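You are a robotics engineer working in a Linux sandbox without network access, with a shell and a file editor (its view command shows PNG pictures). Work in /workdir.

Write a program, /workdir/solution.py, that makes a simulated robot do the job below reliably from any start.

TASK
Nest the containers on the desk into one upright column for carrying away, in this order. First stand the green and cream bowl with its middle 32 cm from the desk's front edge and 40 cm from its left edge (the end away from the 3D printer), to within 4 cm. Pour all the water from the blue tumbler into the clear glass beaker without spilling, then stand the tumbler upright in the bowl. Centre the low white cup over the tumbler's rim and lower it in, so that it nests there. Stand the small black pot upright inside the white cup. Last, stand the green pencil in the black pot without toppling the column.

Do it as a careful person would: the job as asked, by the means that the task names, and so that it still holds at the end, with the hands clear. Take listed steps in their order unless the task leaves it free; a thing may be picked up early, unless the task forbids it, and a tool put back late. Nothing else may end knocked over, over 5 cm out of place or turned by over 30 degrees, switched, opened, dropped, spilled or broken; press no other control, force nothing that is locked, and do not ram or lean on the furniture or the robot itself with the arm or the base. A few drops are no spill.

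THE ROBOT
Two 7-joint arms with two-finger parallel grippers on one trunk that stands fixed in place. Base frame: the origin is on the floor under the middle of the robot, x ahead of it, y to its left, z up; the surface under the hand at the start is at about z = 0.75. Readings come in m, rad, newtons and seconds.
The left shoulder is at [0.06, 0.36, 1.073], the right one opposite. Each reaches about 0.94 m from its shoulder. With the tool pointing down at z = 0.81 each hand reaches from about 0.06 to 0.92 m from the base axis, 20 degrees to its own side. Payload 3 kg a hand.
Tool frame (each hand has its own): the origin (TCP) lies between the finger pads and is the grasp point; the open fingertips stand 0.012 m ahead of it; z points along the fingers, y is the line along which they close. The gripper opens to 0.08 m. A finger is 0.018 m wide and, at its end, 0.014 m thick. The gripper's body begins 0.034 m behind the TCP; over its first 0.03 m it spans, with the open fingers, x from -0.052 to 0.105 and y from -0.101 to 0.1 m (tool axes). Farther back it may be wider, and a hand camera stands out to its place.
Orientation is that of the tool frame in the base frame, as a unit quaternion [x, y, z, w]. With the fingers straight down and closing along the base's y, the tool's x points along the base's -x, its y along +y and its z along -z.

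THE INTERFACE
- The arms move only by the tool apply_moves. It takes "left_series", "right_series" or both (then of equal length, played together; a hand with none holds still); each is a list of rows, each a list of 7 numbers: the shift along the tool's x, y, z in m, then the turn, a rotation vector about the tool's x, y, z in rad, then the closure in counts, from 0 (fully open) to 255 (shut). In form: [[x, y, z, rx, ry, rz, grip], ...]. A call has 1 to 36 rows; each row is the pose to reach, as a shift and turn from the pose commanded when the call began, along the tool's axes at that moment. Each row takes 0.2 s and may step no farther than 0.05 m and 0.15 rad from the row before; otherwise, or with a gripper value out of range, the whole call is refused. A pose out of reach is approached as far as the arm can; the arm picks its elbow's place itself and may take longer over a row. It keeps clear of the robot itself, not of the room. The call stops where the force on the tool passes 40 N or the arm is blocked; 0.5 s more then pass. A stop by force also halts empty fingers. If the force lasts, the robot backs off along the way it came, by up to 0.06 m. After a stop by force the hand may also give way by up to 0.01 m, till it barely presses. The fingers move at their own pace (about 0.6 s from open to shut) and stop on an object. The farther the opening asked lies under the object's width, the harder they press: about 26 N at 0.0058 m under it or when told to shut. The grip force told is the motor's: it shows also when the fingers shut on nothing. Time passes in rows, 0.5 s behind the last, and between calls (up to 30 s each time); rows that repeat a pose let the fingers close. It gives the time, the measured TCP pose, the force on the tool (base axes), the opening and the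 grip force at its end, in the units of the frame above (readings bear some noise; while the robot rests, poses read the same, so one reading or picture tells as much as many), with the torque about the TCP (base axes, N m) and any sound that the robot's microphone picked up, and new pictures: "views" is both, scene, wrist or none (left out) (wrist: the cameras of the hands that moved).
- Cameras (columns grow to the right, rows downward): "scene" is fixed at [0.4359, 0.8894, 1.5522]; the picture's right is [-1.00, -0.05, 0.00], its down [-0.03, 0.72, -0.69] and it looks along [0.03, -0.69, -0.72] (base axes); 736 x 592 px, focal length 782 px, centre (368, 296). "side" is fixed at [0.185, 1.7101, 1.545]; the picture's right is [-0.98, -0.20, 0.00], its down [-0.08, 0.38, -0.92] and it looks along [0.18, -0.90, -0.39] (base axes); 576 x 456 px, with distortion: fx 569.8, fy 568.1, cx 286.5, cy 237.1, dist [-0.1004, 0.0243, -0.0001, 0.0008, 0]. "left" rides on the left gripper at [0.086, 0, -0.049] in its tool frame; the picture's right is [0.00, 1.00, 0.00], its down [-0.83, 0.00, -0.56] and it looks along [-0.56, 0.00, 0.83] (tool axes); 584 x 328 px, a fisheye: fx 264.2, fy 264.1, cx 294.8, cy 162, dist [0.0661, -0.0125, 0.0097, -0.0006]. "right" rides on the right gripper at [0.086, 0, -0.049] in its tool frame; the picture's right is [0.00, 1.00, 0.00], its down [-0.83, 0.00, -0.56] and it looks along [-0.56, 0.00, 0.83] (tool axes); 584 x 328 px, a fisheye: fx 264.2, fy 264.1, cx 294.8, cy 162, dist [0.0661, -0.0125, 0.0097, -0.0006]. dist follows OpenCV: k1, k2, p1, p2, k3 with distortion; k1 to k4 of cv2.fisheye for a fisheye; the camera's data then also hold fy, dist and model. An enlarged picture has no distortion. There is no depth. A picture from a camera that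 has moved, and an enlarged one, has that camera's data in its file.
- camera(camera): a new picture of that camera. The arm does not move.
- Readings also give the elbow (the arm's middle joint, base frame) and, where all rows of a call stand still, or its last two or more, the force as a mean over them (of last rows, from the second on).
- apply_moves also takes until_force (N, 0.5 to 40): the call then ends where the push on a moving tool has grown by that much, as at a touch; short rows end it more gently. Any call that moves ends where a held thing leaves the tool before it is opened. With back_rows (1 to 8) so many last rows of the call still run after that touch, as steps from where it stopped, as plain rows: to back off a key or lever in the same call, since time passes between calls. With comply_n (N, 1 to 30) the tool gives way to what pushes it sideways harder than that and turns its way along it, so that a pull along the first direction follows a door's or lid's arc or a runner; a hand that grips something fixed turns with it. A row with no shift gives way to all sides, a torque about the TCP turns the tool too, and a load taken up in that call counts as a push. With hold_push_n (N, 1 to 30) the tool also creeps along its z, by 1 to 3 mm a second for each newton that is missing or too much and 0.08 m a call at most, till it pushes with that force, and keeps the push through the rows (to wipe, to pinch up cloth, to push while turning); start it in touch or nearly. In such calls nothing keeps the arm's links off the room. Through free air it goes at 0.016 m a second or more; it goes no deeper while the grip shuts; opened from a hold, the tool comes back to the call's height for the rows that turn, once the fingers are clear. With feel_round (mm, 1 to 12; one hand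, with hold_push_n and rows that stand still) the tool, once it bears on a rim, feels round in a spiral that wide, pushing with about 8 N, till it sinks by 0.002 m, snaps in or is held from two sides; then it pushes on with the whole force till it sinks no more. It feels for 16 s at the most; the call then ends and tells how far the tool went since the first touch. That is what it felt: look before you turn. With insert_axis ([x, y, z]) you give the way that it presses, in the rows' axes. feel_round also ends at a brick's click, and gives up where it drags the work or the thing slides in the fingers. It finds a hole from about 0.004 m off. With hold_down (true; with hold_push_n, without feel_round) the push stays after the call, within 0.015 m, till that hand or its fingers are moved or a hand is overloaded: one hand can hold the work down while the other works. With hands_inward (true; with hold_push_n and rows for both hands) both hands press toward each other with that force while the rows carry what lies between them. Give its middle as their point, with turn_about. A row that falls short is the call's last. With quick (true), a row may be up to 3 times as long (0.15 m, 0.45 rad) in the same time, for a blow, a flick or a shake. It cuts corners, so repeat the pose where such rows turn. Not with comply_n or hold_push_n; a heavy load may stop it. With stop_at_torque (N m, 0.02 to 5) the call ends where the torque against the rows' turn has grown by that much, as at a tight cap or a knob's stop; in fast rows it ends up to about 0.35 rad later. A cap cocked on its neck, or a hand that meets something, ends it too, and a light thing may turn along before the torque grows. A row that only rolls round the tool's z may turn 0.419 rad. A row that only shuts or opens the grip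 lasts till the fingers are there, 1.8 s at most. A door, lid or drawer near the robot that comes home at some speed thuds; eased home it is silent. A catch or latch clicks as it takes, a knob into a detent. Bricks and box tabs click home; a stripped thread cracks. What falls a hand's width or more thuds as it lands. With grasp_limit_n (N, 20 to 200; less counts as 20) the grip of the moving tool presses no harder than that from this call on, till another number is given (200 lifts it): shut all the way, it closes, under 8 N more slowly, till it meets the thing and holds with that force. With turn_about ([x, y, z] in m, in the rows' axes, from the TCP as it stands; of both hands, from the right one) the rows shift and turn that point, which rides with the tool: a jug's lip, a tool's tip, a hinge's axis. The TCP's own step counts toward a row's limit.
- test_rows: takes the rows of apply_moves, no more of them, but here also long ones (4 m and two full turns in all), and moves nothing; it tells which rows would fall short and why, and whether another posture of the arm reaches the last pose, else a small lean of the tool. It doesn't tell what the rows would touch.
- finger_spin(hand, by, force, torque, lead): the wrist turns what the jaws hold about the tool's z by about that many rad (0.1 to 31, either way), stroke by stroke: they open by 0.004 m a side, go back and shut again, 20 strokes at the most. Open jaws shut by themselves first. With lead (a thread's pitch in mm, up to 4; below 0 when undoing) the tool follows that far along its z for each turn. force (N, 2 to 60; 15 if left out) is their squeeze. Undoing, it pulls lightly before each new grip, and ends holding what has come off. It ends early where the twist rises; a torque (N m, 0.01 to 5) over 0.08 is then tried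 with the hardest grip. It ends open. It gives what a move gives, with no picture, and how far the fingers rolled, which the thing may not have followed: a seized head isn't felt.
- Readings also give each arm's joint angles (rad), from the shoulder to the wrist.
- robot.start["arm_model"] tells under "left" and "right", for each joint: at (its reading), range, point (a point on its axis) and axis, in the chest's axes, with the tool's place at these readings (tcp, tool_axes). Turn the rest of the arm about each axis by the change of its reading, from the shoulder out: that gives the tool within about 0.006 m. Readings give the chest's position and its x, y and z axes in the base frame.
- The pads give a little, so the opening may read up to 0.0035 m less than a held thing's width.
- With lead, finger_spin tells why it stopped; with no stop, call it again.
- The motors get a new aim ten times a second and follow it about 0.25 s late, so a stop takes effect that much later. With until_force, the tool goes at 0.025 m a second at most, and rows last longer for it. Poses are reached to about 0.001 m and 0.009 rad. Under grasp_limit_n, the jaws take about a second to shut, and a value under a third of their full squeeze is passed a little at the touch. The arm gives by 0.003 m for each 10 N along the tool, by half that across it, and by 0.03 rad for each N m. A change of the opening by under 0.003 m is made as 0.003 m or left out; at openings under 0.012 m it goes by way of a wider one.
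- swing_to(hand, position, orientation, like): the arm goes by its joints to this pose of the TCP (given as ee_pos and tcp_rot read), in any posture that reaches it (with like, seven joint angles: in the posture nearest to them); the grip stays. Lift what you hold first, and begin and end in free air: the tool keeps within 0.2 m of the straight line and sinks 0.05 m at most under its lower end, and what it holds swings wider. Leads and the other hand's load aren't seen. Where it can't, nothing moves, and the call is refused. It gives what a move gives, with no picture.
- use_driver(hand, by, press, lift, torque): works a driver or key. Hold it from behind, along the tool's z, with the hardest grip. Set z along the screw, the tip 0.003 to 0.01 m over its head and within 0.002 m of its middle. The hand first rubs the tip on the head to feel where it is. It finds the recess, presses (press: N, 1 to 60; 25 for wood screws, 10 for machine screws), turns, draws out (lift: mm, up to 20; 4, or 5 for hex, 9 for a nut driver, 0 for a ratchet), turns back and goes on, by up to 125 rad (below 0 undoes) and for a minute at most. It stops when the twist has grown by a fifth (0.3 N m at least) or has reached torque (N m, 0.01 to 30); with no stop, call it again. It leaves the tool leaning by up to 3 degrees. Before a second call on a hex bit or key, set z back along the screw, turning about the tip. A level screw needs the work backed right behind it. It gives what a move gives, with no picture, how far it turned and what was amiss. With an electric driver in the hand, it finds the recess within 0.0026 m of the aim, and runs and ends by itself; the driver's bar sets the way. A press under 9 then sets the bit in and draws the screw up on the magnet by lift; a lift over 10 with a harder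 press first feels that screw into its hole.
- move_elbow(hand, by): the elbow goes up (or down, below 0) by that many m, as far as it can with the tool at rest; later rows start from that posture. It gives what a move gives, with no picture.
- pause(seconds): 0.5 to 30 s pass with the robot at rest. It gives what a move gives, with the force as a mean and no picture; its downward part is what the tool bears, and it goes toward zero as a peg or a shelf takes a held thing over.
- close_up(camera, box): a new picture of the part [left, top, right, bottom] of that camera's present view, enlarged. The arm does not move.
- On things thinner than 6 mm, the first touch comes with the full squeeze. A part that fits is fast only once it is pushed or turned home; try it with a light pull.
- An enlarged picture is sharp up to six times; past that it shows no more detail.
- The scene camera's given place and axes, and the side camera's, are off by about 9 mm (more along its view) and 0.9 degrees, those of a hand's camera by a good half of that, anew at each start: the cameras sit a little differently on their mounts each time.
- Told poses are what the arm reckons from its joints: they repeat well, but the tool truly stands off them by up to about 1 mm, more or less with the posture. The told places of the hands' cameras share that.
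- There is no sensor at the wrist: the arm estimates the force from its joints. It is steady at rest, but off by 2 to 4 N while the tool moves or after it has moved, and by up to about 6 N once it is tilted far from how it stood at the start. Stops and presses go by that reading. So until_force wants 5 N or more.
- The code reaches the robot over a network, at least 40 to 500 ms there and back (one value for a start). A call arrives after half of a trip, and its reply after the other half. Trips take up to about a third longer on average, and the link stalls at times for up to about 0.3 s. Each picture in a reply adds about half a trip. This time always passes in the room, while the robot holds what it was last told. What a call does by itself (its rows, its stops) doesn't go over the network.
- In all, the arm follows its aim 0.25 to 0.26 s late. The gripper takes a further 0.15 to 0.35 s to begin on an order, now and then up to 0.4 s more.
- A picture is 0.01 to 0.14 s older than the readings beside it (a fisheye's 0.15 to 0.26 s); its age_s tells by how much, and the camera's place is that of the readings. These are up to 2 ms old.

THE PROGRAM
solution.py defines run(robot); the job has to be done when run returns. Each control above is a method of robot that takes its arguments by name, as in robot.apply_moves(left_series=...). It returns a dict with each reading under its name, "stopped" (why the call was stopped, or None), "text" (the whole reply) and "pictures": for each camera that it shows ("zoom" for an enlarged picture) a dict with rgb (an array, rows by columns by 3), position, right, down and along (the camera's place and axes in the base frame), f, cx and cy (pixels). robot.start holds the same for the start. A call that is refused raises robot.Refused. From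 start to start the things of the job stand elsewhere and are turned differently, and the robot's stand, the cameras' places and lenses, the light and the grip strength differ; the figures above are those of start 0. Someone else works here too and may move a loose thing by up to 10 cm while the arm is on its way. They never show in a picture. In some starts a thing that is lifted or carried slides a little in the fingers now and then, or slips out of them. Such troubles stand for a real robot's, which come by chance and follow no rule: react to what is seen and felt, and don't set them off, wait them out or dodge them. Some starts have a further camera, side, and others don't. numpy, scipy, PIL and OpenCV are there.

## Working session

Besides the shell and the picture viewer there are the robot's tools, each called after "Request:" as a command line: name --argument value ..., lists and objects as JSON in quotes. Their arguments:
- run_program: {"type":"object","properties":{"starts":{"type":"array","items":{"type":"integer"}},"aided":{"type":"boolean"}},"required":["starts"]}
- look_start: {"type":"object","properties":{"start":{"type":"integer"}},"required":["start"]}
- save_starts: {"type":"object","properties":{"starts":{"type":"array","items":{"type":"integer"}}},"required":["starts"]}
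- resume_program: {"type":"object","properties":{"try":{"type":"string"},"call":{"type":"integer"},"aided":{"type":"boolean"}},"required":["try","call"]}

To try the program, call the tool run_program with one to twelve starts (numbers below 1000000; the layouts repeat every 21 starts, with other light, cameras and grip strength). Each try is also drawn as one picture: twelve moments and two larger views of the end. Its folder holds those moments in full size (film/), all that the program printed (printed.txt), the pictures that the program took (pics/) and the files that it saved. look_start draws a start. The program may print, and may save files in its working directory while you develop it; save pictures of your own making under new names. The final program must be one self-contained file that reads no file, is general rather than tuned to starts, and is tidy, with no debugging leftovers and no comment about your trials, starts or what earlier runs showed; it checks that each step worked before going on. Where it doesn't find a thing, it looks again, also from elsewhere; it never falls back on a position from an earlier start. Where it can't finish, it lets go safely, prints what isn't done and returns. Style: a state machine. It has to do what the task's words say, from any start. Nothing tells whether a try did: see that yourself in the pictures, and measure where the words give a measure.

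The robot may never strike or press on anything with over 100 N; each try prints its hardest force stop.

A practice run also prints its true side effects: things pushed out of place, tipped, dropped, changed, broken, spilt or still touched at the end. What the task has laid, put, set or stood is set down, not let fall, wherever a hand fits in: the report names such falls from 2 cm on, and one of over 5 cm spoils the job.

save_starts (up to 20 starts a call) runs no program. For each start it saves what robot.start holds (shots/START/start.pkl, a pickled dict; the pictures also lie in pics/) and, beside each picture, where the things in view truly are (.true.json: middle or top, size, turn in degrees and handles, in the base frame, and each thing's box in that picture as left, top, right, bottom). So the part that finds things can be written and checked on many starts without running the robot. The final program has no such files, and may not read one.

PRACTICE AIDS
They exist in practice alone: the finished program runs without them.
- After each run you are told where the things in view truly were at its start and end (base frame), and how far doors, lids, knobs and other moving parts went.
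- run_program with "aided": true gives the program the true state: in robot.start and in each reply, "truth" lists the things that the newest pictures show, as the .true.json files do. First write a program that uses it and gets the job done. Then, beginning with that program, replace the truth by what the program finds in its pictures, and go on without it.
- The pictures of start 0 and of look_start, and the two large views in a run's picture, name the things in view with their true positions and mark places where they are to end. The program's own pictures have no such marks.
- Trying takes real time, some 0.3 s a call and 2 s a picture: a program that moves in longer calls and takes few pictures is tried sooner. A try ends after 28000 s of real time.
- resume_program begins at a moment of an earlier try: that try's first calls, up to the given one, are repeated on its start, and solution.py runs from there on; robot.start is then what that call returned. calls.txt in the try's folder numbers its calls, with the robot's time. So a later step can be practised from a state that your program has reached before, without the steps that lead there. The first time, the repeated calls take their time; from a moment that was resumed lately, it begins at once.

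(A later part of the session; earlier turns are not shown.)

```bash
cd /workdir && ls && wc -l src/*.py main.py && cat solution.py && cat build.sh && cat drop.py && cat shim.py
```

```text
__pycache__
build.sh
dbg1.py
dbg2.py
dbg3.py
dbg4.py
dbg5.py
dev.py
drop.py
fall.py
fitik.py
lg.sh
main.py
mont.py
ov.py
ov2.py
ovl.py
pics
ref.pkl
ref0.pkl
runs
sheet.py
shim.py
shots
sim.py
simall.sh
sm.py
solution.py
src
src_old1
src_old2
start0
t1.py
t10.py
t11.py
t12.py
t13.py
t14.py
t15.py
t16.py
t17.py
t18.py
t19.py
t2.py
t20.py
t21.py
t22.py
t23.py
t24.py
t25.py
t26.py
t27.py
t28.py
t29.py
t3.py
t4.py
t5.py
t6.py
t7.py
t8.py
t9.py
tab.py
tab2.py
tri.py
v
vt.py
   513 src/a_base.py
   299 src/b2_eyes.py
   197 src/b_eyes.py
   243 src/c_plan.py
   434 src/d_job.py
  1686 main.py
  3372 total
import sys; sys.path.insert(0,'/workdir')
import shim,drop
def run(robot): shim.run(robot,drop.collect)
cd /workdir; cat src/a_base.py src/b_eyes.py src/b2_eyes.py src/c_plan.py src/d_job.py > main.py; python3 -m py_compile main.py
"""practice hook: let things fall near the bowl and record pictures"""
import os,numpy as np,dataclasses,shim
def start_no(): return int(os.getcwd().split('start')[-1])
def true_pose(M,rec,name,top):
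    t=rec.truth[name]; c=np.array(t['centre']); sh=getattr(M,shim.NAMES[name])
    ax=M.unit(c-np.array(rec.truth[top]['top'])) if top in rec.truth else M.UP
    return M.Thing(sh,c-ax*sh.height/2,ax)
def sabotage(M,job,plan):
    """plan: shape -> radius from the bowl's middle at which the fingers let go (once)"""
    for arm in job.arms:
        def wrap(arm=arm,rows=arm.rows,go=arm.go):
            def new_rows(poses):
                out=rows(poses)
                if arm.held and arm.held.shape in plan and M.BOWL in job.room.things and np.ptp(poses[:,:2],axis=0).max()>0.02:
                    mid=poses[:,:3]+M.frame(poses)@arm.held.middle
                    d=np.linalg.norm((mid-job.room.things[M.BOWL].foot)[:,:2],axis=1)
                    hit=np.flatnonzero(d<plan[arm.held.shape])
                    if len(hit):
                        c=int(255*np.clip(1-(arm.width+0.008)/0.08,0,1))
                        for r in out[max(hit[0],1):]: r[6]=c
                        print('      DROP',arm.held.shape.name,'r',d[hit[0]].round(3),'foot z',(mid[hit[0],2]-arm.held.shape.height/2-.75).round(3))
                        del plan[arm.held.shape]; arm.dropped=True
                return out
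            def new_go(*a,**k):
                go(*a,**k)
                if getattr(arm,'dropped',False):
                    arm.dropped=False; arm.set_opening(0); raise M.Setback('let fall')
            arm.rows=new_rows; arm.go=new_go
        wrap()
R=[0.13,0.115,0.10,0.09,0.08,0.065]
def collect(M,job,rec):
    n=start_no(); plan={M.CUP:R[n%6],M.POT:R[(n+3)%6]}; sabotage(M,job,plan)
    def run():
        st=job.survey()
        while st!=M.State.POUR: st={M.State.PLACE_BOWL:job.place_bowl,M.State.MAKE_ROOM:job.make_room}[st]()
        job.pour(); job.stack(M.TUMBLER)
        for sh,name,top in((M.CUP,'desiccant cup','silica cup_top'),(M.POT,'printed pot','tool stand_top')):
            try: job.stack(sh); print('not dropped')
            except M.Setback as e: print('setback',e)
            job.recover(); k=len(rec.rec)
            for arm in job.arms:
                job.clear_for(arm); job.rise(arm); arm.aim_opening(0.08)
                for pose in M.SURVEY_POSES if arm.side=='left' else M.SURVEY_POSES*[1,-1,1,-1,1,1]+[0,M.SURVEY_MIRROR,0,0,0,0]:
                    arm.go(pose,M.FREE); job.eyes.look(arm)
            t=true_pose(M,rec,name,top); b=np.array(rec.truth['bowl']['centre']); tu=rec.truth['water tumbler']
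            print('LANDED',sh.name,'pics',k,'middle',t.middle,'axis',t.axis.round(2),'tilt',rec.truth[name]['tilt'],'r',np.linalg.norm((t.middle-b)[:2]).round(3),'| tumbler off',((np.array(tu['centre'])-b)[:2]*1000).round(),'tilt',tu['tilt'])
            job.room.things[dataclasses.replace(sh,name='fallen '+sh.name)]=t
            for yaw,side in((0,0.09),(0,-0.09),(-1.2,0),(1.2,0)):
                try:
                    p=np.array([*(t.middle[:2]-(0.03*M.heading(yaw)+side*M.heading(yaw+np.pi/2))[:2]),0.90,yaw,0,0])
                    job.travel(arm,[p],M.FREE); job.eyes.look(arm)
                except M.Setback as e: print('no look',e)
            for r in rec.rec[k:]: r['fallen']=r.get('fallen',{})|{sh.name:(t.foot,t.axis)}
            if sh is M.CUP:
                job.room.note(M.Thing(M.CUP,job.room.seat(M.CUP),M.UP)); job.room.stacked.append(M.CUP)
    job.run=run
"""dev shim: records calls, logs truth, optionally replaces Eyes by the truth"""
import sys,pickle,time,shutil,numpy as np
from scipy.spatial.transform import Rotation as Rot
np.set_printoptions(precision=4,suppress=True,linewidth=200)
NAMES={'bowl':'BOWL','water tumbler':'TUMBLER','lab beaker':'BEAKER','desiccant cup':'CUP','printed pot':'POT','pencil':'PENCIL','spray bottle':'BOTTLE'}
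class Rec:
    def __init__(s,robot):
        s.r=robot; s.start=robot.start; s.Refused=robot.Refused; s.truth={}; s.rec=[]; s.L=dict(robot.start); s.n=0; s.job=None; s.note(robot.start); s.seen=dict(s.truth); s.tag=''
    def note(s,r):
        for t in r.get('truth') or []:
            s.truth[t['name']+('_top' if 'top' in t else '')]=t
    def __getattr__(s,name):
        f=getattr(s.r,name)
        def g(**k):
            r=f(**k); s.n+=1; s.note(r); s.L.update({a:b for a,b in r.items() if a not in('pictures','truth')})
            fr=sys._getframe(1); st=[]
            while fr and len(st)<12:
                if 'main' in fr.f_code.co_filename: st.append(fr.f_code.co_name)
                fr=fr.f_back
            st=[x for x in st if x not in('call','play','glide','go','run','<lambda>')]
            J=s.job
            for c,p in (r.get('pictures') or {}).items():
                s.rec.append(dict(n=s.n,cam=k.get('camera'),kind=c,pic=p,L={a:b for a,b in s.L.items() if a not in('arm_model','text','pictures','truth')},truth={a:b for a,b in s.truth.items() if a in NAMES or a=='black desk top_top'},stack=st,
                    held={a.side:(a.held.shape.name,a.held.foot,a.held.axis) for a in J.arms if a.held} if J else {},stacked=[x.name for x in J.room.stacked] if J else []))
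            if name in('apply_moves','pause'):
                h='left' if 'left_series' in k else 'right'
                if name=='pause' and J: h=next((a.side for a in J.arms if a.held),'left')
                msg=f"    #{s.n} t={s.L['clock']} {'<'.join(st[:3])} {h[0]} n={len(k.get(h+'_series',[]))} p={np.round(s.L[h+'_ee_pos'],3).tolist()} w={s.L[h+'_width']}"
                if J:
                    a=J.arms[h=='right']; msg+=f" ypr={np.degrees(a.pose[3:]).round().tolist()} q={np.round(s.L[h+'_joint angles'],1).tolist()}"
                    if a.held:
                        nm=[n for n,v in NAMES.items() if v.lower()==a.held.shape.name][0]
                        if nm in s.truth:
                            t=s.truth[nm]; R=Rot.from_quat(s.L[h+'_tcp_rot']).as_matrix()
                            msg+=f" heldErr={((R.T@(np.array(t['centre'])-s.L[h+'_ee_pos'])-a.held.middle)*1000).round().tolist()} tilt={t['tilt']}"
                print(msg)
                for l in r['text'].split('\n'):
                    if any(w in l for w in('stopped','reach','sound','heard','short','thud','clear of')): print('      !!',l[:170])
                for n in NAMES:
                    if n in s.truth:
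                        c=np.array(s.truth[n]['centre']); held=J and any(a.held and a.held.shape.name==NAMES[n].lower() for a in J.arms)
                        if n in s.seen and not held and np.linalg.norm(c-s.seen[n]['centre'])>0.0025: print('      ** MOVED',n,s.seen[n]['centre'],'->',c.tolist(),'tilt',s.truth[n].get('tilt'))
                        s.seen[n]=s.truth[n]
            return r
        return g
def true_thing(M,name,t):
    sh=getattr(M,NAMES[name]); c=np.array(t['centre'])
    if name=='pencil' and c[2]<0.76: ax=-M.heading(np.radians(t['yaw']))
    elif name=='spray bottle': return M.Thing(sh,np.array([c[0],c[1],0.75]),M.UP)
    else: ax=M.UP
    return M.Thing(sh,c-ax*sh.height/2,ax)
def report(M,rec,job,tag):
    o=[]
    for n,v in NAMES.items():
        sh=getattr(M,v); t=job.room.things.get(sh)
        if t is None: o.append(sh.name[:3]+' -')
        elif n in rec.truth: o.append(f"{sh.name[:3]} {((t.middle-true_thing(M,n,rec.truth[n]).middle)*1000).round().astype(int).tolist()}".replace(', ',','))
        else: o.append(f"{sh.name[:3]}@{t.middle.round(3).tolist()}".replace(', ',','))
    print('      eyes',tag,' '.join(o))
def spy(M,rec,job):
    def wrap(obj,name,after):
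        f=getattr(obj,name)
        def g(*a,**k):
            r=f(*a,**k); after(r,*a); return r
        setattr(obj,name,g)
    E=job.eyes
    def sv(r,v):
        report(M,rec,job,'survey')
        print('      corner',job.room.corner, (job.room.corner-np.array(rec.truth['black desk top_top']['top'])-[-.3,.38,0]).round(4) if 'black desk top_top' in rec.truth else '', 'stacked',[s.name for s in job.room.stacked])
    def rf(r,v,focus=None):
        x=''
        if focus and focus in job.room.things:
            sc=E.screened([v],focus,focus in job.room.stacked); t=job.room.things[focus]; x=f"{focus.name} m={M.merit(sc,t):.2f} iv={M.in_view(sc,t):.2f}"+(f" level={E.level}" if focus is M.TUMBLER else '')
        report(M,rec,job,'pic%d '%(len(rec.rec)-1)+x+' |')
    wrap(E,'survey',sv); wrap(E,'refresh',rf)
    wrap(E,'slide',lambda r,v: print('      slide',round(r*1000,1)))
    wrap(E,'seek_in_column',lambda r,v,s,k=None: print('      in column?',s.name,r))
def run(robot,hook=None):
    out=sys.stdout; sys.stdout=open('log.txt','w',buffering=1)
    shutil.copy('/workdir/main.py','main_used.py'); sys.path.insert(0,'/workdir'); import main as M
    rec=Rec(robot)
    t=time.time(); c=time.process_time()
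    try:
        job=M.Job(rec); rec.job=job
        spy(M,rec,job)
        if hook: hook(M,job,rec)
        job.run()
        print('stacked',len(job.room.stacked),file=out)
    except Exception:
        import traceback; traceback.print_exc(file=sys.stdout); print('EXC',file=out)
    finally:
        print('real',round(time.time()-t),'cpu',round(time.process_time()-c))
        pickle.dump(rec.rec,open('rec.pkl','wb'))
```

```bash
cd /workdir && cat src/a_base.py src/b_eyes.py
```

```text
"""Nest the containers on the desk into one column: bowl, tumbler, cup, pot, pencil.

Both hand cameras survey the desk and are calibrated on what they see.  A state machine then
works through the job.  Each step looks at its thing again from close by, plans a clear way,
checks the grip and checks the result.

A tool pose is [x, y, z, yaw, pitch, roll] in the base frame.  With all angles zero the fingers
point down and the camera is on the robot's side.  Yaw is about the vertical and is not wrapped,
so that it tells how far the wrist is wound.  Pitch tips the fingers away from the camera's side.
"""
from collections import Counter
from contextlib import suppress
from copy import copy
from dataclasses import dataclass, replace
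from enum import Enum, auto

import cv2
import numpy as np
from scipy import ndimage
from scipy.spatial.transform import Rotation

UP = np.array([0.0, 0.0, 1.0])
DESK_Z = 0.75
BOWL_SPOT = (0.32, -0.40)
BOWL_LEEWAY = 0.032


class Setback(Exception):
    """A step did not work out; the state machine recovers and tries again."""


# --------------------------------------------------------------------------------------------
# Geometry

def unit(v):
    v = np.asarray(v, float)
    return v / np.maximum(np.linalg.norm(v, axis=-1, keepdims=True), 1e-12)


def dot(a, b):
    return np.sum(a * b, axis=-1)


def heading(angle):
    return np.stack([np.cos(angle), np.sin(angle), np.zeros_like(angle, float)], -1)


def leaning(tilt, bearing):
    """Directions that lean from the vertical by `tilt`, toward the heading `bearing`."""
    return np.sin(tilt)[:, None] * heading(bearing) + np.outer(np.cos(tilt), UP)


def turn(axis, angle):
    """Rotation matrices about one unit axis, for any array of angles."""
    k = np.cross(np.eye(3), axis)
    angle = np.asarray(angle, float)[..., None, None]
    return np.eye(3) + np.sin(angle) * k + (1 - np.cos(angle)) * (k @ k)


def frame(pose):
    """The tool's axes (columns) at one or many poses."""
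    pose = np.asarray(pose, float)
    x, y, z = np.eye(3)
    return turn(z, pose[..., 3]) @ turn(y, np.pi - pose[..., 4]) @ turn(x, pose[..., 5])


def tilt_of(up):
    """The pitch and roll at which the direction `up`, given in tool axes, is vertical."""
    return np.arcsin(np.clip(-up[0], -1, 1)), np.arctan2(-up[1], -up[2])


def pose_from(position, axes, near_yaw):
    pitch, roll = tilt_of(axes[2])
    rest = axes @ frame([0, 0, 0, 0, pitch, roll]).T
    yaw = np.arctan2(rest[1, 0], rest[0, 0])
    return np.array([*position, near_yaw + (yaw - near_yaw + np.pi) % (2 * np.pi) - np.pi, pitch, roll])


def shifted(pose, shift):
    """The pose(s) moved by a shift in base axes."""
    shift = np.asarray(shift, float)
    return pose + np.concatenate([shift, np.zeros_like(shift)], -1)


def raised(pose, height):
    return shifted(pose, np.multiply.outer(height, UP))


def carried(pose, spheres):
    """Spheres [x, y, z, radius] given in tool axes, as they lie at the pose(s)."""
    centres = pose[..., None, :3] + spheres[:, :3] @ np.swapaxes(frame(pose), -1, -2)
    return np.concatenate([centres, np.broadcast_to(spheres[:, 3:], centres.shape[:-1] + (1,))], -1)


def pose_grid(*columns):
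    """Every combination of the given values, one array for each column."""
    return [grid.ravel() for grid in np.meshgrid(*columns, indexing="ij")]


def as_spheres(points):
    """Each point as a set of one sphere of no size."""
    return np.concatenate([points, np.zeros_like(points[..., :1])], -1)[..., None, :]


def side_axes(axis):
    """Two unit vectors square to the axis and to each other."""
    first = unit(np.cross(axis, [0.48, 0.6, 0.64]))
    return first, np.cross(axis, first)


# --------------------------------------------------------------------------------------------
# The things and the room

# A tone weighs the logarithms of red, green and blue so that it drops by 1 or more at a thing's edge.
WHITE = (3.5, 0, 0)
BLUE = (-8, 4, 4)
NOT_BLUE = (8, -4, -4)
GREEN = (-3, 6, -3)
LIT_GREEN = (-1.5, 3.5, 0)
PALE_BLUE = (0, 0, 3.3)
BLACK = (-2.2, -2.2, -2.2)
GLASS = (2.7, 2.7, 2.7)
LIGHTER_OR_DARKER = (2.2, 2.2, 2.2)


@dataclass(frozen=True)
class Shape:
    """A thing as a blunt cone, which shows its tone between the heights `seen` and within the
    radius `mouth` of its opening.
    The next thing of the column rests in it at the height `floor`."""
    name: str
    height: float
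    foot_radius: float
    rim_radius: float
    tone: tuple
    seen: tuple
    floor: float = 0.0
    mouth: float = 0.0

    def radius_at(self, height):
        return self.foot_radius + (self.rim_radius - self.foot_radius) * height / self.height


BOWL = Shape("bowl", 0.065, 0.056, 0.0777, WHITE, (0.061, 0.065), floor=0.004)
TUMBLER = Shape("tumbler", 0.095, 0.032, 0.0362, BLUE, (0, 0.0945), floor=0.049)
BEAKER = Shape("beaker", 0.095, 0.034, 0.035, GLASS, (0, 0.095), mouth=0.033)
CUP = Shape("cup", 0.045, 0.028, 0.033, WHITE, (0, 0.0442), floor=0.004)
POT = Shape("pot", 0.058, 0.018, 0.018, BLACK, (0, 0.058), floor=0.004, mouth=0.0148)
PENCIL = Shape("pencil", 0.127, 0.0036, 0.0036, LIT_GREEN, (0.001, 0.126))
BOTTLE = Shape("spray bottle", 0.114, 0.0155, 0.0155, PALE_BLUE, (0, 0.075))
TOWER = Shape("printed tower", 0.247, 0.024, 0.024, BLACK, (0, 0.247))
WATER = Shape("water", 0.001, 0.0295, 0.0295, NOT_BLUE, (0, 0.001))
CONTAINERS = (TUMBLER, CUP, POT)
COLUMN = (BOWL, *CONTAINERS, PENCIL)


@dataclass(frozen=True, eq=False)
class Thing:
    """A shape at a place: `foot` is the middle of its bottom, `axis` points to its top."""
    shape: Shape
    foot: np.ndarray
    axis: np.ndarray

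    @property
    def top(self):
        return self.foot + self.shape.height * self.axis

    @property
    def middle(self):
        return (self.foot + self.top) / 2

    @property
    def upright(self):
        return self.axis[..., 2] > 0.97

    @property
    def vertical(self):
        return np.abs(self.axis[..., 2]) > 0.97

    @property
    def tone(self):
        """The pot is black only while it stands; fallen, it mirrors the lamps."""
        return LIGHTER_OR_DARKER if self.shape is POT and not np.all(self.upright) else self.shape.tone

    def moved(self, shift, rotation=np.eye(3), about=np.zeros(3)):
        return Thing(self.shape, about + rotation @ (self.foot - about) + shift, rotation @ self.axis)

    def reversed(self):
        return Thing(self.shape, self.top, -self.axis)

    def in_tool(self, pose):
        axes = frame(pose)
        return self.moved(-axes.T @ pose[:3], axes.T)

    def in_base(self, pose):
        return self.moved(pose[:3], frame(pose))

    def distance_to(self, other):
        """How far the end that moved most is from where it is on `other`."""
        return np.maximum(np.linalg.norm(self.foot - other.foot, axis=-1), np.linalg.norm(self.top - other.top, axis=-1))

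    def spheres(self, count=None):
        """Points on the thing's surface, as spheres of no size."""
        a, b = side_axes(self.axis)
        angle = np.linspace(0, 2 * np.pi, count or (16 if self.shape is BOWL else 10), endpoint=False)[:, None]
        ring = np.cos(angle) * a + np.sin(angle) * b
        points = [self.foot[None]]
        for height in np.linspace(0, self.shape.height, 4):
            points.append(self.foot + height * self.axis + self.shape.radius_at(height) * ring)
        return np.pad(np.concatenate(points), ((0, 0), (0, 1)))


# Space to keep out of, as (x range, y range, z range) from the desk's front left corner.
KEEP_OUT = np.array([
    [(0.10, 0.48), (-1.25, -0.767), (0.0, 0.075)],    # printer base and bed
    [(0.26, 0.46), (-1.25, -0.757), (0.0, 0.215)],    # gantry, motor and leads
    [(0.19, 0.30), (-1.25, -0.825), (0.0, 0.24)],     # print head
    [(0.26, 0.36), (-1.25, -0.758), (0.0, 0.70)],     # printer frame
    [(0.17, 0.45), (-1.25, -0.80), (0.42, 0.75)],     # spool
    [(0.51, 0.62), (-0.81, -0.70), (0.0, 0.07)],      # power supply
    [(0.465, 0.62), (-0.245, -0.155), (0.0, 0.02)],   # small parts along the wall
    [(0.503, 0.537), (-0.097, -0.063), (0.0, 0.247)],  # printed tower
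    [(0.69, 0.90), (-1.50, 1.00), (0.0, 1.50)],       # wall
    [(0.52, 0.70), (-1.25, 0.00), (0.46, 1.00)],      # bins on the wall
    [(-0.16, 0.70), (0.08, 1.00), (0.0, 0.025)],      # next desk
    [(0.14, 0.56), (0.16, 0.60), (0.0, 0.205)],       # carton on it
])
DESK_SIZE = np.array([0.60, 0.76])
TOWER_SPOT = (0.52, -0.08)


class Room:
    """Where things are.  Every obstacle is an upright prism with a rounded-rectangle plan."""

    def __init__(self):
        self.corner = None
        self.desk_axes = np.eye(3)
        self.things = {}
        self.stacked = []
        self.last_seen = {}

    def on_desk(self, x, y):
        """The base-frame point that lies x behind the front edge and -y from the left edge."""
        return self.corner + np.multiply.outer(x, self.desk_axes[:, 0]) + np.multiply.outer(y, self.desk_axes[:, 1])

    def within_desk(self, points, margin=0.0):
        local = (points - self.corner) @ self.desk_axes
        return ((local[..., 0] > margin) & (local[..., 0] < DESK_SIZE[0] - margin)
                & (local[..., 1] < -margin) & (local[..., 1] > margin - DESK_SIZE[1]))

    def note(self, thing):
        """Put in a thing's new place.  What stands in the bowl goes with the bowl."""
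        for shape in self.stacked[1:] if thing.shape is BOWL else ():
            self.things[shape] = self.things[shape].moved(thing.foot - self.things[BOWL].foot)
        self.things[thing.shape] = thing
        self.last_seen[thing.shape] = thing.middle

    def over_bowl(self, thing):
        return BOWL in self.things and np.linalg.norm((thing.middle - self.things[BOWL].foot)[:2]) < BOWL.rim_radius

    def bowl_is_placed(self):
        return BOWL in self.things and np.linalg.norm(self.things[BOWL].foot - self.on_desk(*BOWL_SPOT)) < BOWL_LEEWAY

    def seat(self, shape):
        """Where the foot of a thing comes to rest in the column."""
        under = self.things[COLUMN[COLUMN.index(shape) - 1]]
        return under.foot + under.shape.floor * under.axis

    def prisms(self, skip):
        """Rows of [x, y, cos, sin, half length, half width, corner radius, bottom, top]."""
        rows = []
        for (x0, x1), (y0, y1), (z0, z1) in KEEP_OUT:
            centre = self.on_desk((x0 + x1) / 2, (y0 + y1) / 2)
            rows.append([*centre[:2], *self.desk_axes[:2, 0], (x1 - x0) / 2, (y1 - y0) / 2, 0,
                         DESK_Z + z0, DESK_Z + z1])
        for shape, thing in self.things.items():
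            if shape not in skip:
                level = np.hypot(*thing.axis[:2])
                along = thing.axis[:2] / level if level > 1e-6 else (1, 0)
                top = max(thing.foot[2], thing.top[2]) + level * shape.rim_radius
                rows.append([*thing.middle[:2], *along, level * shape.height / 2, 0, shape.rim_radius, DESK_Z, top])
        return np.array(rows)

    def plan_distance(self, spheres, skip):
        prisms = self.prisms(skip)
        x, y, cos, sin, length, width, radius = prisms[:, :7].T
        dx, dy = spheres[..., 0:1] - x, spheres[..., 1:2] - y
        along = np.maximum(np.abs(dx * cos + dy * sin) - length, 0)
        across = np.maximum(np.abs(dy * cos - dx * sin) - width, 0)
        return np.maximum(np.hypot(along, across) - radius, 0), prisms[:, 7], prisms[:, 8]

    def gap(self, spheres, skip=()):
        """The least distance from each set of spheres to any obstacle (not the desk top)."""
        level, bottom, top = self.plan_distance(spheres, skip)
        z = spheres[..., 2:3]
        upright = np.maximum(np.maximum(z - top, bottom - z), 0)
        return (np.hypot(level, upright).min(-1) - spheres[..., 3]).min(-1)

    def lift_needed(self, spheres, margin, skip=()):
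        """How far each set of spheres has to rise to pass over everything by the margin."""
        level, bottom, top = self.plan_distance(spheres, skip)
        reach = (spheres[..., 3] + margin[..., None])[..., None]
        over = top + np.sqrt(np.maximum(reach ** 2 - level ** 2, 0)) - spheres[..., 2:3]
        return np.where((level < reach) & (bottom <= DESK_Z), over, -np.inf).max((-1, -2))


def height_over_desk(spheres):
    return (spheres[..., 2] - spheres[..., 3]).min(-1) - DESK_Z


# --------------------------------------------------------------------------------------------
# The arms

FULL_OPENING = 0.08
EMPTY_GRIP = 0.0012
SHUT = 255
FINGER_TIP = 0.012
FINGER_HALF_WIDTH = 0.009

HAND = np.array(
    [(x, y, -0.044, 0.0105) for x in (-0.011, 0.011) for y in np.linspace(-0.091, 0.091, 11)]
    + [(0, y, z, 0.028) for z in (-0.068, -0.095) for y in np.linspace(-0.078, 0.078, 7)]
    + [(-0.037, 0, z, 0.022) for z in (-0.06, -0.074)]
    + [(0.094, 0, -0.066, 0.021), (0.068, 0, -0.08, 0.012), (0.046, 0, -0.09, 0.012)]
    + [(-0.018, y, -0.132, 0.036) for y in (-0.06, 0.06)]
    + [(0, 0, z, 0.049) for z in (-0.135, -0.16, -0.19, -0.22, -0.25)])


def fingers(opening):
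    half = opening / 2
    one = np.array([(-0.003, half + 0.007, 0.005, 0.008), (0.003, half + 0.007, 0.005, 0.008),
                    (0, half + 0.009, -0.008, 0.011), (0, half + 0.017, -0.023, 0.012)])
    return np.concatenate([one, one * [1, -1, 1, 1]])


class Link:
    """Passes calls to the robot and keeps its newest readings."""

    def __init__(self, robot):
        self.robot = robot
        self.readings = dict(robot.start)

    def call(self, name, **arguments):
        try:
            reply = getattr(self.robot, name)(**arguments)
        except self.robot.Refused as refusal:
            raise Setback(f"the robot refused {name}: {refusal}") from refusal
        self.readings.update(reply)
        return reply


@dataclass(frozen=True)
class Pace:
    """The longest step and turn of one row, and over how many rows the speed builds up."""
    step: float
    angle: float
    ramp: int


FREE = Pace(0.038, 0.125, 2)
CARRY = Pace(0.022, 0.09, 2)
BRIMFUL = Pace(0.016, 0.06, 3)
CREEP = Pace(0.008, 0.04, 1)
POURING = Pace(0.004, 0.028, 2)


class Arm:
    """One arm: its kinematics, its moves and what it holds (a Thing in tool axes).
    It waits at `rest`, beside the robot; the way from there to the desk leads through `gate`."""

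    MOST_ROWS = 36
    EASY_POSTURE = np.array([0.3, 0.1, 0.0, 2.0, 0.0, 1.25, 0.3])

    def __init__(self, link, side):
        self.link, self.side = link, side
        self.outward = 1 if side == "left" else -1
        model = link.readings["arm_model"][side]
        chest = np.array(link.readings["chest position"])
        self.zero = np.array(model["at"])
        self.low, self.high = np.array(model["range"]).T
        self.points = np.array(model["point"]) + chest
        self.axes = unit(model["axis"])
        self.tcp = np.array(model["tcp"]) + chest
        self.tool_axes = np.array(model["tool_axes"]).T
        self.rest = np.array([0.24, 0.62 * self.outward, 1.17, 0.5 * self.outward, 0, 0])
        self.gate = np.array([0.33, 0.12 + 0.24 * self.outward, 1.17, 0, 0, 0])
< truncated lines 387-448 >
        postures, slack = self.trace(np.concatenate([lead[:, 1:], paths], 1), self.EASY_POSTURE, 0.01)
        return postures[:, 7:], slack[:, 7:]

    def links(self, joints):
        """Spheres around the wrist joint, the forearm and the elbow."""
        _, _, points, axes = self.forward(joints.reshape(-1, 7))
        wrist, elbow = points[:, 5], points[:, 3]
        centres = [wrist + offset * axes[:, 5] for offset in (-0.055, 0, 0.055)]
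        centres += [wrist + part * (elbow - wrist) for part in (0.25, 0.5, 0.75, 1)]
        radii = np.broadcast_to([[0.058], [0.058], [0.058], [0.085], [0.075], [0.075], [0.09]], (len(wrist), 7, 1))
        return np.concatenate([np.stack(centres, 1), radii], 2).reshape(joints.shape[:-1] + (7, 4))

    def rows(self, poses):
        """The poses as rows for the robot: shifts and turns from where the tool is."""
        here = self.pose
        axes = frame(here)
        turns = Rotation.from_matrix(axes.T @ frame(poses)).as_rotvec()
        for before, now in zip(turns, turns[1:]):
            other = now - 2 * np.pi * unit(now)
            if np.linalg.norm(other - before) < np.linalg.norm(now - before):
                now[:] = other
        return [[*shift, *rotation, self.closure]
                for shift, rotation in zip(((poses[:, :3] - here[:3]) @ axes).tolist(), turns.tolist())]

    def play(self, poses, **options):
        """One call of apply_moves.  Gives the reason why it stopped early, or None."""
        reply = self.link.call("apply_moves", **{f"{self.side}_series": self.rows(poses)}, **options)
        self.yaw = poses[np.argmin(np.linalg.norm(poses[:, :3] - self.read("ee_pos"), axis=1)), 3] \
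            if reply["stopped"] else poses[-1, 3]
        return reply["stopped"]

    def glide(self, waypoints, pace, **options):
        """Go smoothly through the waypoints.  Gives the reason for an early stop, or None."""
        path = np.vstack([self.pose, waypoints])
        steps = np.diff(path, axis=0)
        effort = np.maximum(np.linalg.norm(steps[:, :3], axis=1) / pace.step,
                            np.linalg.norm(steps[:, 3:], axis=1) / pace.angle)
        along = np.concatenate([[0], np.cumsum(effort + 1e-9)])
        legs = int(np.ceil(along[-1] / (self.MOST_ROWS - pace.ramp - 2)))
        index = np.arange(int(np.ceil(along[-1] / legs)) + pace.ramp)
        speed = np.minimum(np.minimum(index + 1, index[::-1] + 1) / (pace.ramp + 1), 1)
        progress = np.append(np.cumsum(speed) / speed.sum(), 1)
        for leg in range(legs):
            marks = (leg + progress) * along[-1] / legs
            stop = self.play(np.stack([np.interp(marks, along, column) for column in path.T], 1), **options)
            if stop:
                return stop
        return None

    def go(self, waypoints, pace, **options):
        """As `glide`, where any stop or shortfall is a setback."""
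        stop = self.glide(waypoints, pace, **options)
        if stop:
            raise Setback(f"the {self.side} arm stopped: {stop}")
        miss = self.pose - np.atleast_2d(waypoints)[-1]
        if np.linalg.norm(miss[:3]) > 0.008 or np.linalg.norm(miss[3:]) > 0.06:
            raise Setback(f"the {self.side} arm fell short of its pose")

    def aim_opening(self, opening):
        """Set the opening that the fingers take during the next move."""
        self.closure = int(round(SHUT * np.clip(1 - opening / FULL_OPENING, 0, 1)))

    def set_opening(self, opening):
        self.aim_opening(opening)
        self.play(np.tile(self.pose, (3, 1)))


# --------------------------------------------------------------------------------------------
# Seeing

LENS_LIMIT = 1.08
OUTLINE_ERROR = 0.0007
MOUNT_ERROR = np.array([0.004, 0.004, 0.006, 0.006, 0.006, 0.006])
STANDING = np.diag([0.004, 0.004, 0, 0, 0, 0])
LYING = np.diag([0.003, 0.003, 0, 0, 0, 0.08])
PERCHED = np.diag([0.004, 0.004, 0.004, 0.08, 0.08, 0.08])
FLOATING = np.diag([0.002, 0.002, 0.003, 0, 0, 0])
LEANING = np.diag([0.004, 0.004, 0.001, 0.06, 0.06, 0.06])
DESK_CHAMFER = 0.003
MOVED_RADIUS = 0.14
FALLEN_RADIUS = 0.25
DOUBTFUL, LIKELY, CLEAR = 0.3, 0.48, 0.66
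FALLEN_EVIDENCE = 0.8
MOUTH_DARKNESS = 5.5

# How a container shows in the column: the radii and heights of a patch on it, and a tone in which
# the given share of that patch exceeds the bowl's inside by the given amount.
SIGNS = {
    TUMBLER: ([0.034], [0.06, 0.07, 0.08, 0.09], BLUE, 0.15, 1.3),
    CUP: ([0.018, 0.022, 0.026, 0.03], [0.045], NOT_BLUE, 0.75, -2.3),
    POT: ([0.003, 0.006, 0.009, 0.012], [0.056], BLACK, 0.5, 4.0),
}
PENCIL_OVER_POT = replace(PENCIL, tone=GREEN, seen=(0.068, 0.116))

# One finger of the shut gripper: its two parts, and the seam between its dark pad and its light body.
FINGER_PARTS = np.array([[(x, y, z) for x in (-0.0115, 0.0115) for y, z in section] for section in (
    [(0, 0.013), (0.016, 0.013), (-0.001, -0.012), (0.021, -0.012)],
    [(0.002, -0.012), (0.021, -0.012), (0.008, -0.045), (0.04, -0.045)])])
PAD_SEAM = np.array([(0.0097, 0.0086, 0.011), (0.0097, 0.0086, -0.004), (-0.0097, 0.0084, -0.004)])


def outline(thing, eye, count):
    """Points of a thing's outline as seen from the eye, the outward direction at each, and which
    of them show.  The thing may stand for many: its foot and axis can be arrays."""
    shape = thing.shape
    foot, axis = thing.foot[..., None, :], thing.axis[..., None, :]
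    eye_height = dot(eye - foot, axis)
    radial = eye - foot - eye_height[..., None] * axis
    near = unit(radial)
    side = np.cross(axis, near)
    graze = shape.radius_at(eye_height) / np.linalg.norm(radial, axis=-1)

    low, high = shape.seen
    flank_part = (high - low) / (high - low + 3 * shape.rim_radius + 0.02)
    ring = np.linspace(-np.pi, np.pi, 2 * round(count * (1 - flank_part) / 2), endpoint=False) + 0 * graze
    flank = np.linspace(low, high, int(count * flank_part / 2) + 2)[1:-1]
    flank_angle = np.arccos(np.clip(graze, -1, 1)) + 0 * flank
    wall_shows = np.cos(ring) > graze
    parts = [(ring, low, shape.radius_at(low), wall_shows != (eye_height < low)),
             (ring, high, shape.radius_at(high), wall_shows != (eye_height > high))]
    if shape.mouth:
        parts.append((ring, high, shape.mouth, eye_height > high + 0.01))
    parts += [(sign * flank_angle, flank, shape.radius_at(flank), np.abs(graze) < 1) for sign in (-1, 1)]
    angle, height, radius, shows = (np.concatenate(column, -1)[..., None]
                                    for column in zip(*[np.broadcast_arrays(*part) for part in parts]))

    out = np.cos(angle) * near + np.sin(angle) * side
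    points = foot + height * axis + radius * out
    tangent = np.where((height > low) & (height < high), axis, np.cross(axis, out))
    normal = unit(np.cross(points - eye, tangent))
    return points, normal * np.sign(dot(normal, out))[..., None], shows[..., 0]


class View:
    """One picture of a hand camera.  `mount` is how far that camera sits off its told place and
    axes, as a shift and a turn; the array is shared, so that calibration corrects all views."""

    def __init__(self, picture, mount, pose, opening, held):
        self.mount, self.pose, self.opening = mount, pose, opening
        self.held = [held.in_base(pose)] if held else []
        self.told_place = np.array(picture["position"])
        self.told_axes = np.array([picture["right"], picture["down"], picture["along"]]).T
        self.centre = np.array([picture["cx"], picture["cy"]])
        self.focal = np.array([picture["f"], picture["fy"]])
        self.distortion = [*picture["dist"][::-1], 1]
        self.logs = np.log(cv2.GaussianBlur(picture["rgb"].astype(np.float32), (0, 0), 0.8) + 8)

    @property
    def place(self):
        return self.told_place + self.told_axes @ self.mount[:3]

    def project(self, points, limit=LENS_LIMIT):
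        axes = self.told_axes @ Rotation.from_rotvec(self.mount[3:]).as_matrix()
        local = (points - self.place) @ axes
        off_axis = np.sqrt(local[..., :1] ** 2 + local[..., 1:2] ** 2) + 1e-12
        angle = np.arctan2(off_axis, local[..., 2:])
        bent = np.where(angle < limit, angle * np.polyval(self.distortion, angle * angle), 9.0)
        return self.centre + self.focal * local[..., :2] * (bent / off_axis)

    def on_fingers(self, points):
        """Points given on one shut finger, as they lie on each of the two fingers."""
        return [self.pose[:3] + (points + [0, self.opening / 2, 0]) * [1, side, 1] @ frame(self.pose).T for side in (1, -1)]

    def seams(self):
        """Points along the seams of the finger pads, and the directions away from the pads."""
        points, normals = [], []
        for side, corners in zip((1, -1), self.on_fingers(PAD_SEAM)):
            for start, end in zip(corners, corners[1:]):
                points.append(np.linspace(start, end, 12)[2:-2])
                normals.append(unit(np.cross(side * (end - start), points[-1] - self.place)))
        return np.concatenate(points), np.concatenate(normals)

    def without(self, things=()):
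        """A copy of the view in which the fingers and the given things are left out of all judgement."""
        cover = np.zeros(self.logs.shape[:2], np.uint8)
        for points in [*np.concatenate(self.on_fingers(FINGER_PARTS)), *[thing.spheres(24)[:, :3] for thing in things]]:
            pixels = self.project(points, limit=1.6)
            pixels = pixels[np.linalg.norm(pixels - self.centre, axis=1) < 1000]
            if len(pixels) > 2:
                cv2.fillConvexPoly(cover, cv2.convexHull(pixels.astype(np.int32)), 1)
        view = copy(self)
        view.logs = np.where(cv2.dilate(cover, np.ones((7, 7), np.uint8))[..., None], np.float32("nan"), self.logs)
        return view

    def sample(self, tone, pixels):
        """The tone at the pixels; not a number where the picture doesn't tell."""
        flat = np.append(pixels, [0, 0]).astype(np.float32).reshape(-1, 2)
        rows = np.resize(flat, (len(flat) // 4096 + 1, min(len(flat), 4096), 2))
        values = cv2.remap(cv2.transform(self.logs, np.float32([tone])), rows, None, cv2.INTER_LINEAR, borderValue=np.nan)
        return values.ravel()[:len(flat) - 1].reshape(pixels.shape[:-1])

    def edges(self, tone, points, normals, tolerance, steps):
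        """How far the tone drops at `steps` offsets to either side of the points, within the tolerance.
        Also gives one such step in pixels, and the pixels to a metre."""
        pixels = self.project(points)
        outward = (self.project(points + 1e-4 * normals) - pixels) / 1e-4
        scale = np.linalg.norm(outward, axis=-1)
        stride = np.maximum(tolerance * scale / (steps + 0.5), 1)
        offsets = np.arange(-steps - 1, steps + 2)[:, None] * (stride[..., None] * unit(outward))[..., None, :]
        rise = np.diff(self.sample(tone, pixels[..., None, :] + offsets))
        drop = -rise[..., 1:] - rise[..., :-1]
        return np.abs(drop) if tone is LIGHTER_OR_DARKER else drop, stride, scale

    def support(self, thing, tolerance, count):
        """Which part of the outline has an edge near it, and which part can be judged at all."""
        points, normals, shows = outline(thing, self.place, count)
        drop = np.full(shows.shape, np.nan)
        drop[shows] = self.edges(thing.tone, points[shows], normals[shows], tolerance, 1)[0].max(-1)
        return np.stack([np.nansum(np.clip(1.3 * drop - 0.3, 0, 1), -1), np.isfinite(drop).sum(-1)]) / shows.sum(-1)

    def misfit(self, tone, points, normals, tolerance):
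        """For each point, the offset in pixels of the likeliest edge near it, the weight and the
        coarseness of that finding, and the pixels by which a shift of the point closes the offset."""
        drop, stride, scale = self.edges(tone, points, normals, tolerance, 4)
        before, at, after = drop[:, :-2], drop[:, 1:-1], drop[:, 2:]
        steps = np.arange(-3, 4)
        offsets = steps + (before - after) / np.minimum(2 * (before + after - 2 * at), -1e-6)
        peaks = np.where((at >= before) & (at >= after) & (at > 0.3), at, 0)
        pick = np.arange(len(points)), np.argmax(np.sqrt(peaks) * np.exp(-steps ** 2 / 18), 1)
        weights = np.minimum(peaks[pick], 1) ** 2 / (1 + (scale * OUTLINE_ERROR) ** 2)
        return np.where(weights > 0, offsets[pick] * stride, 0), weights, stride, scale[:, None] * normals


def fit(views, things, freedom, tolerances, mounts=()):
    """Move the things, and the given camera mounts, so that the outlines lie on the pictures' edges.
    The rows of `freedom` are shifts and turns of a thing that are about as large as may be expected.
    Each thing has a seventh unknown: the pixels by which blur makes it look wider."""
    things = list(things)
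    bare = [view.without() for view in views]
    state = np.concatenate([np.zeros(7 * len(things)), *[mount / MOUNT_ERROR for mount in mounts]])

    def equations(view, tone, points, normals, tolerance, index=None):
        offsets, weights, strides, pixels = view.misfit(tone, points, normals, tolerance)
        slopes = np.zeros((len(points), len(state)))
        if index is not None:
            by_twist = np.hstack([pixels, np.cross(points - things[index].middle, pixels)])
            slopes[:, 7 * index:7 * index + 7] = np.column_stack([by_twist @ freedom.T, np.ones(len(points))])
            offsets = offsets - state[7 * index + 6]
        for number, mount in enumerate(mounts):
            if mount is view.mount:
                by_twist = np.hstack([pixels @ view.told_axes, np.cross(points - view.place, pixels) @ view.told_axes])
                slopes[:, 7 * len(things) + 6 * number:][:, :6] = -by_twist * MOUNT_ERROR
        return slopes, offsets, weights, strides

    for tolerance in tolerances:
        blocks = [equations(view, BLACK, *view.seams(), tolerance) for view in views if mounts and tolerance < 0.008]
        for view in bare:
            for index, thing in enumerate(things):
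                points, normals, shows = outline(thing, view.place, 80)
                blocks.append(equations(view, thing.tone, points[shows], normals[shows], tolerance, index))
        slopes, offsets, weights, strides = (np.concatenate(parts) for parts in zip(*blocks))
        change = np.zeros(len(state))
        for width in (3.0, 1.5, 1.0, 1.0):
            trust = weights / (strides ** 2 + ((offsets - slopes @ change) / width) ** 2)
            change = np.linalg.solve(slopes.T * trust @ slopes + np.eye(len(state)), slopes.T * trust @ offsets - state)
        state += change
        for index, thing in enumerate(things):
            twist = change[7 * index:7 * index + 6] @ freedom
            things[index] = thing.moved(twist[:3], Rotation.from_rotvec(twist[3:]).as_matrix(), thing.middle)
        for mount, scaled in zip(mounts, state[7 * len(things):].reshape(-1, 6)):
            mount[:] = scaled * MOUNT_ERROR
    return things
```

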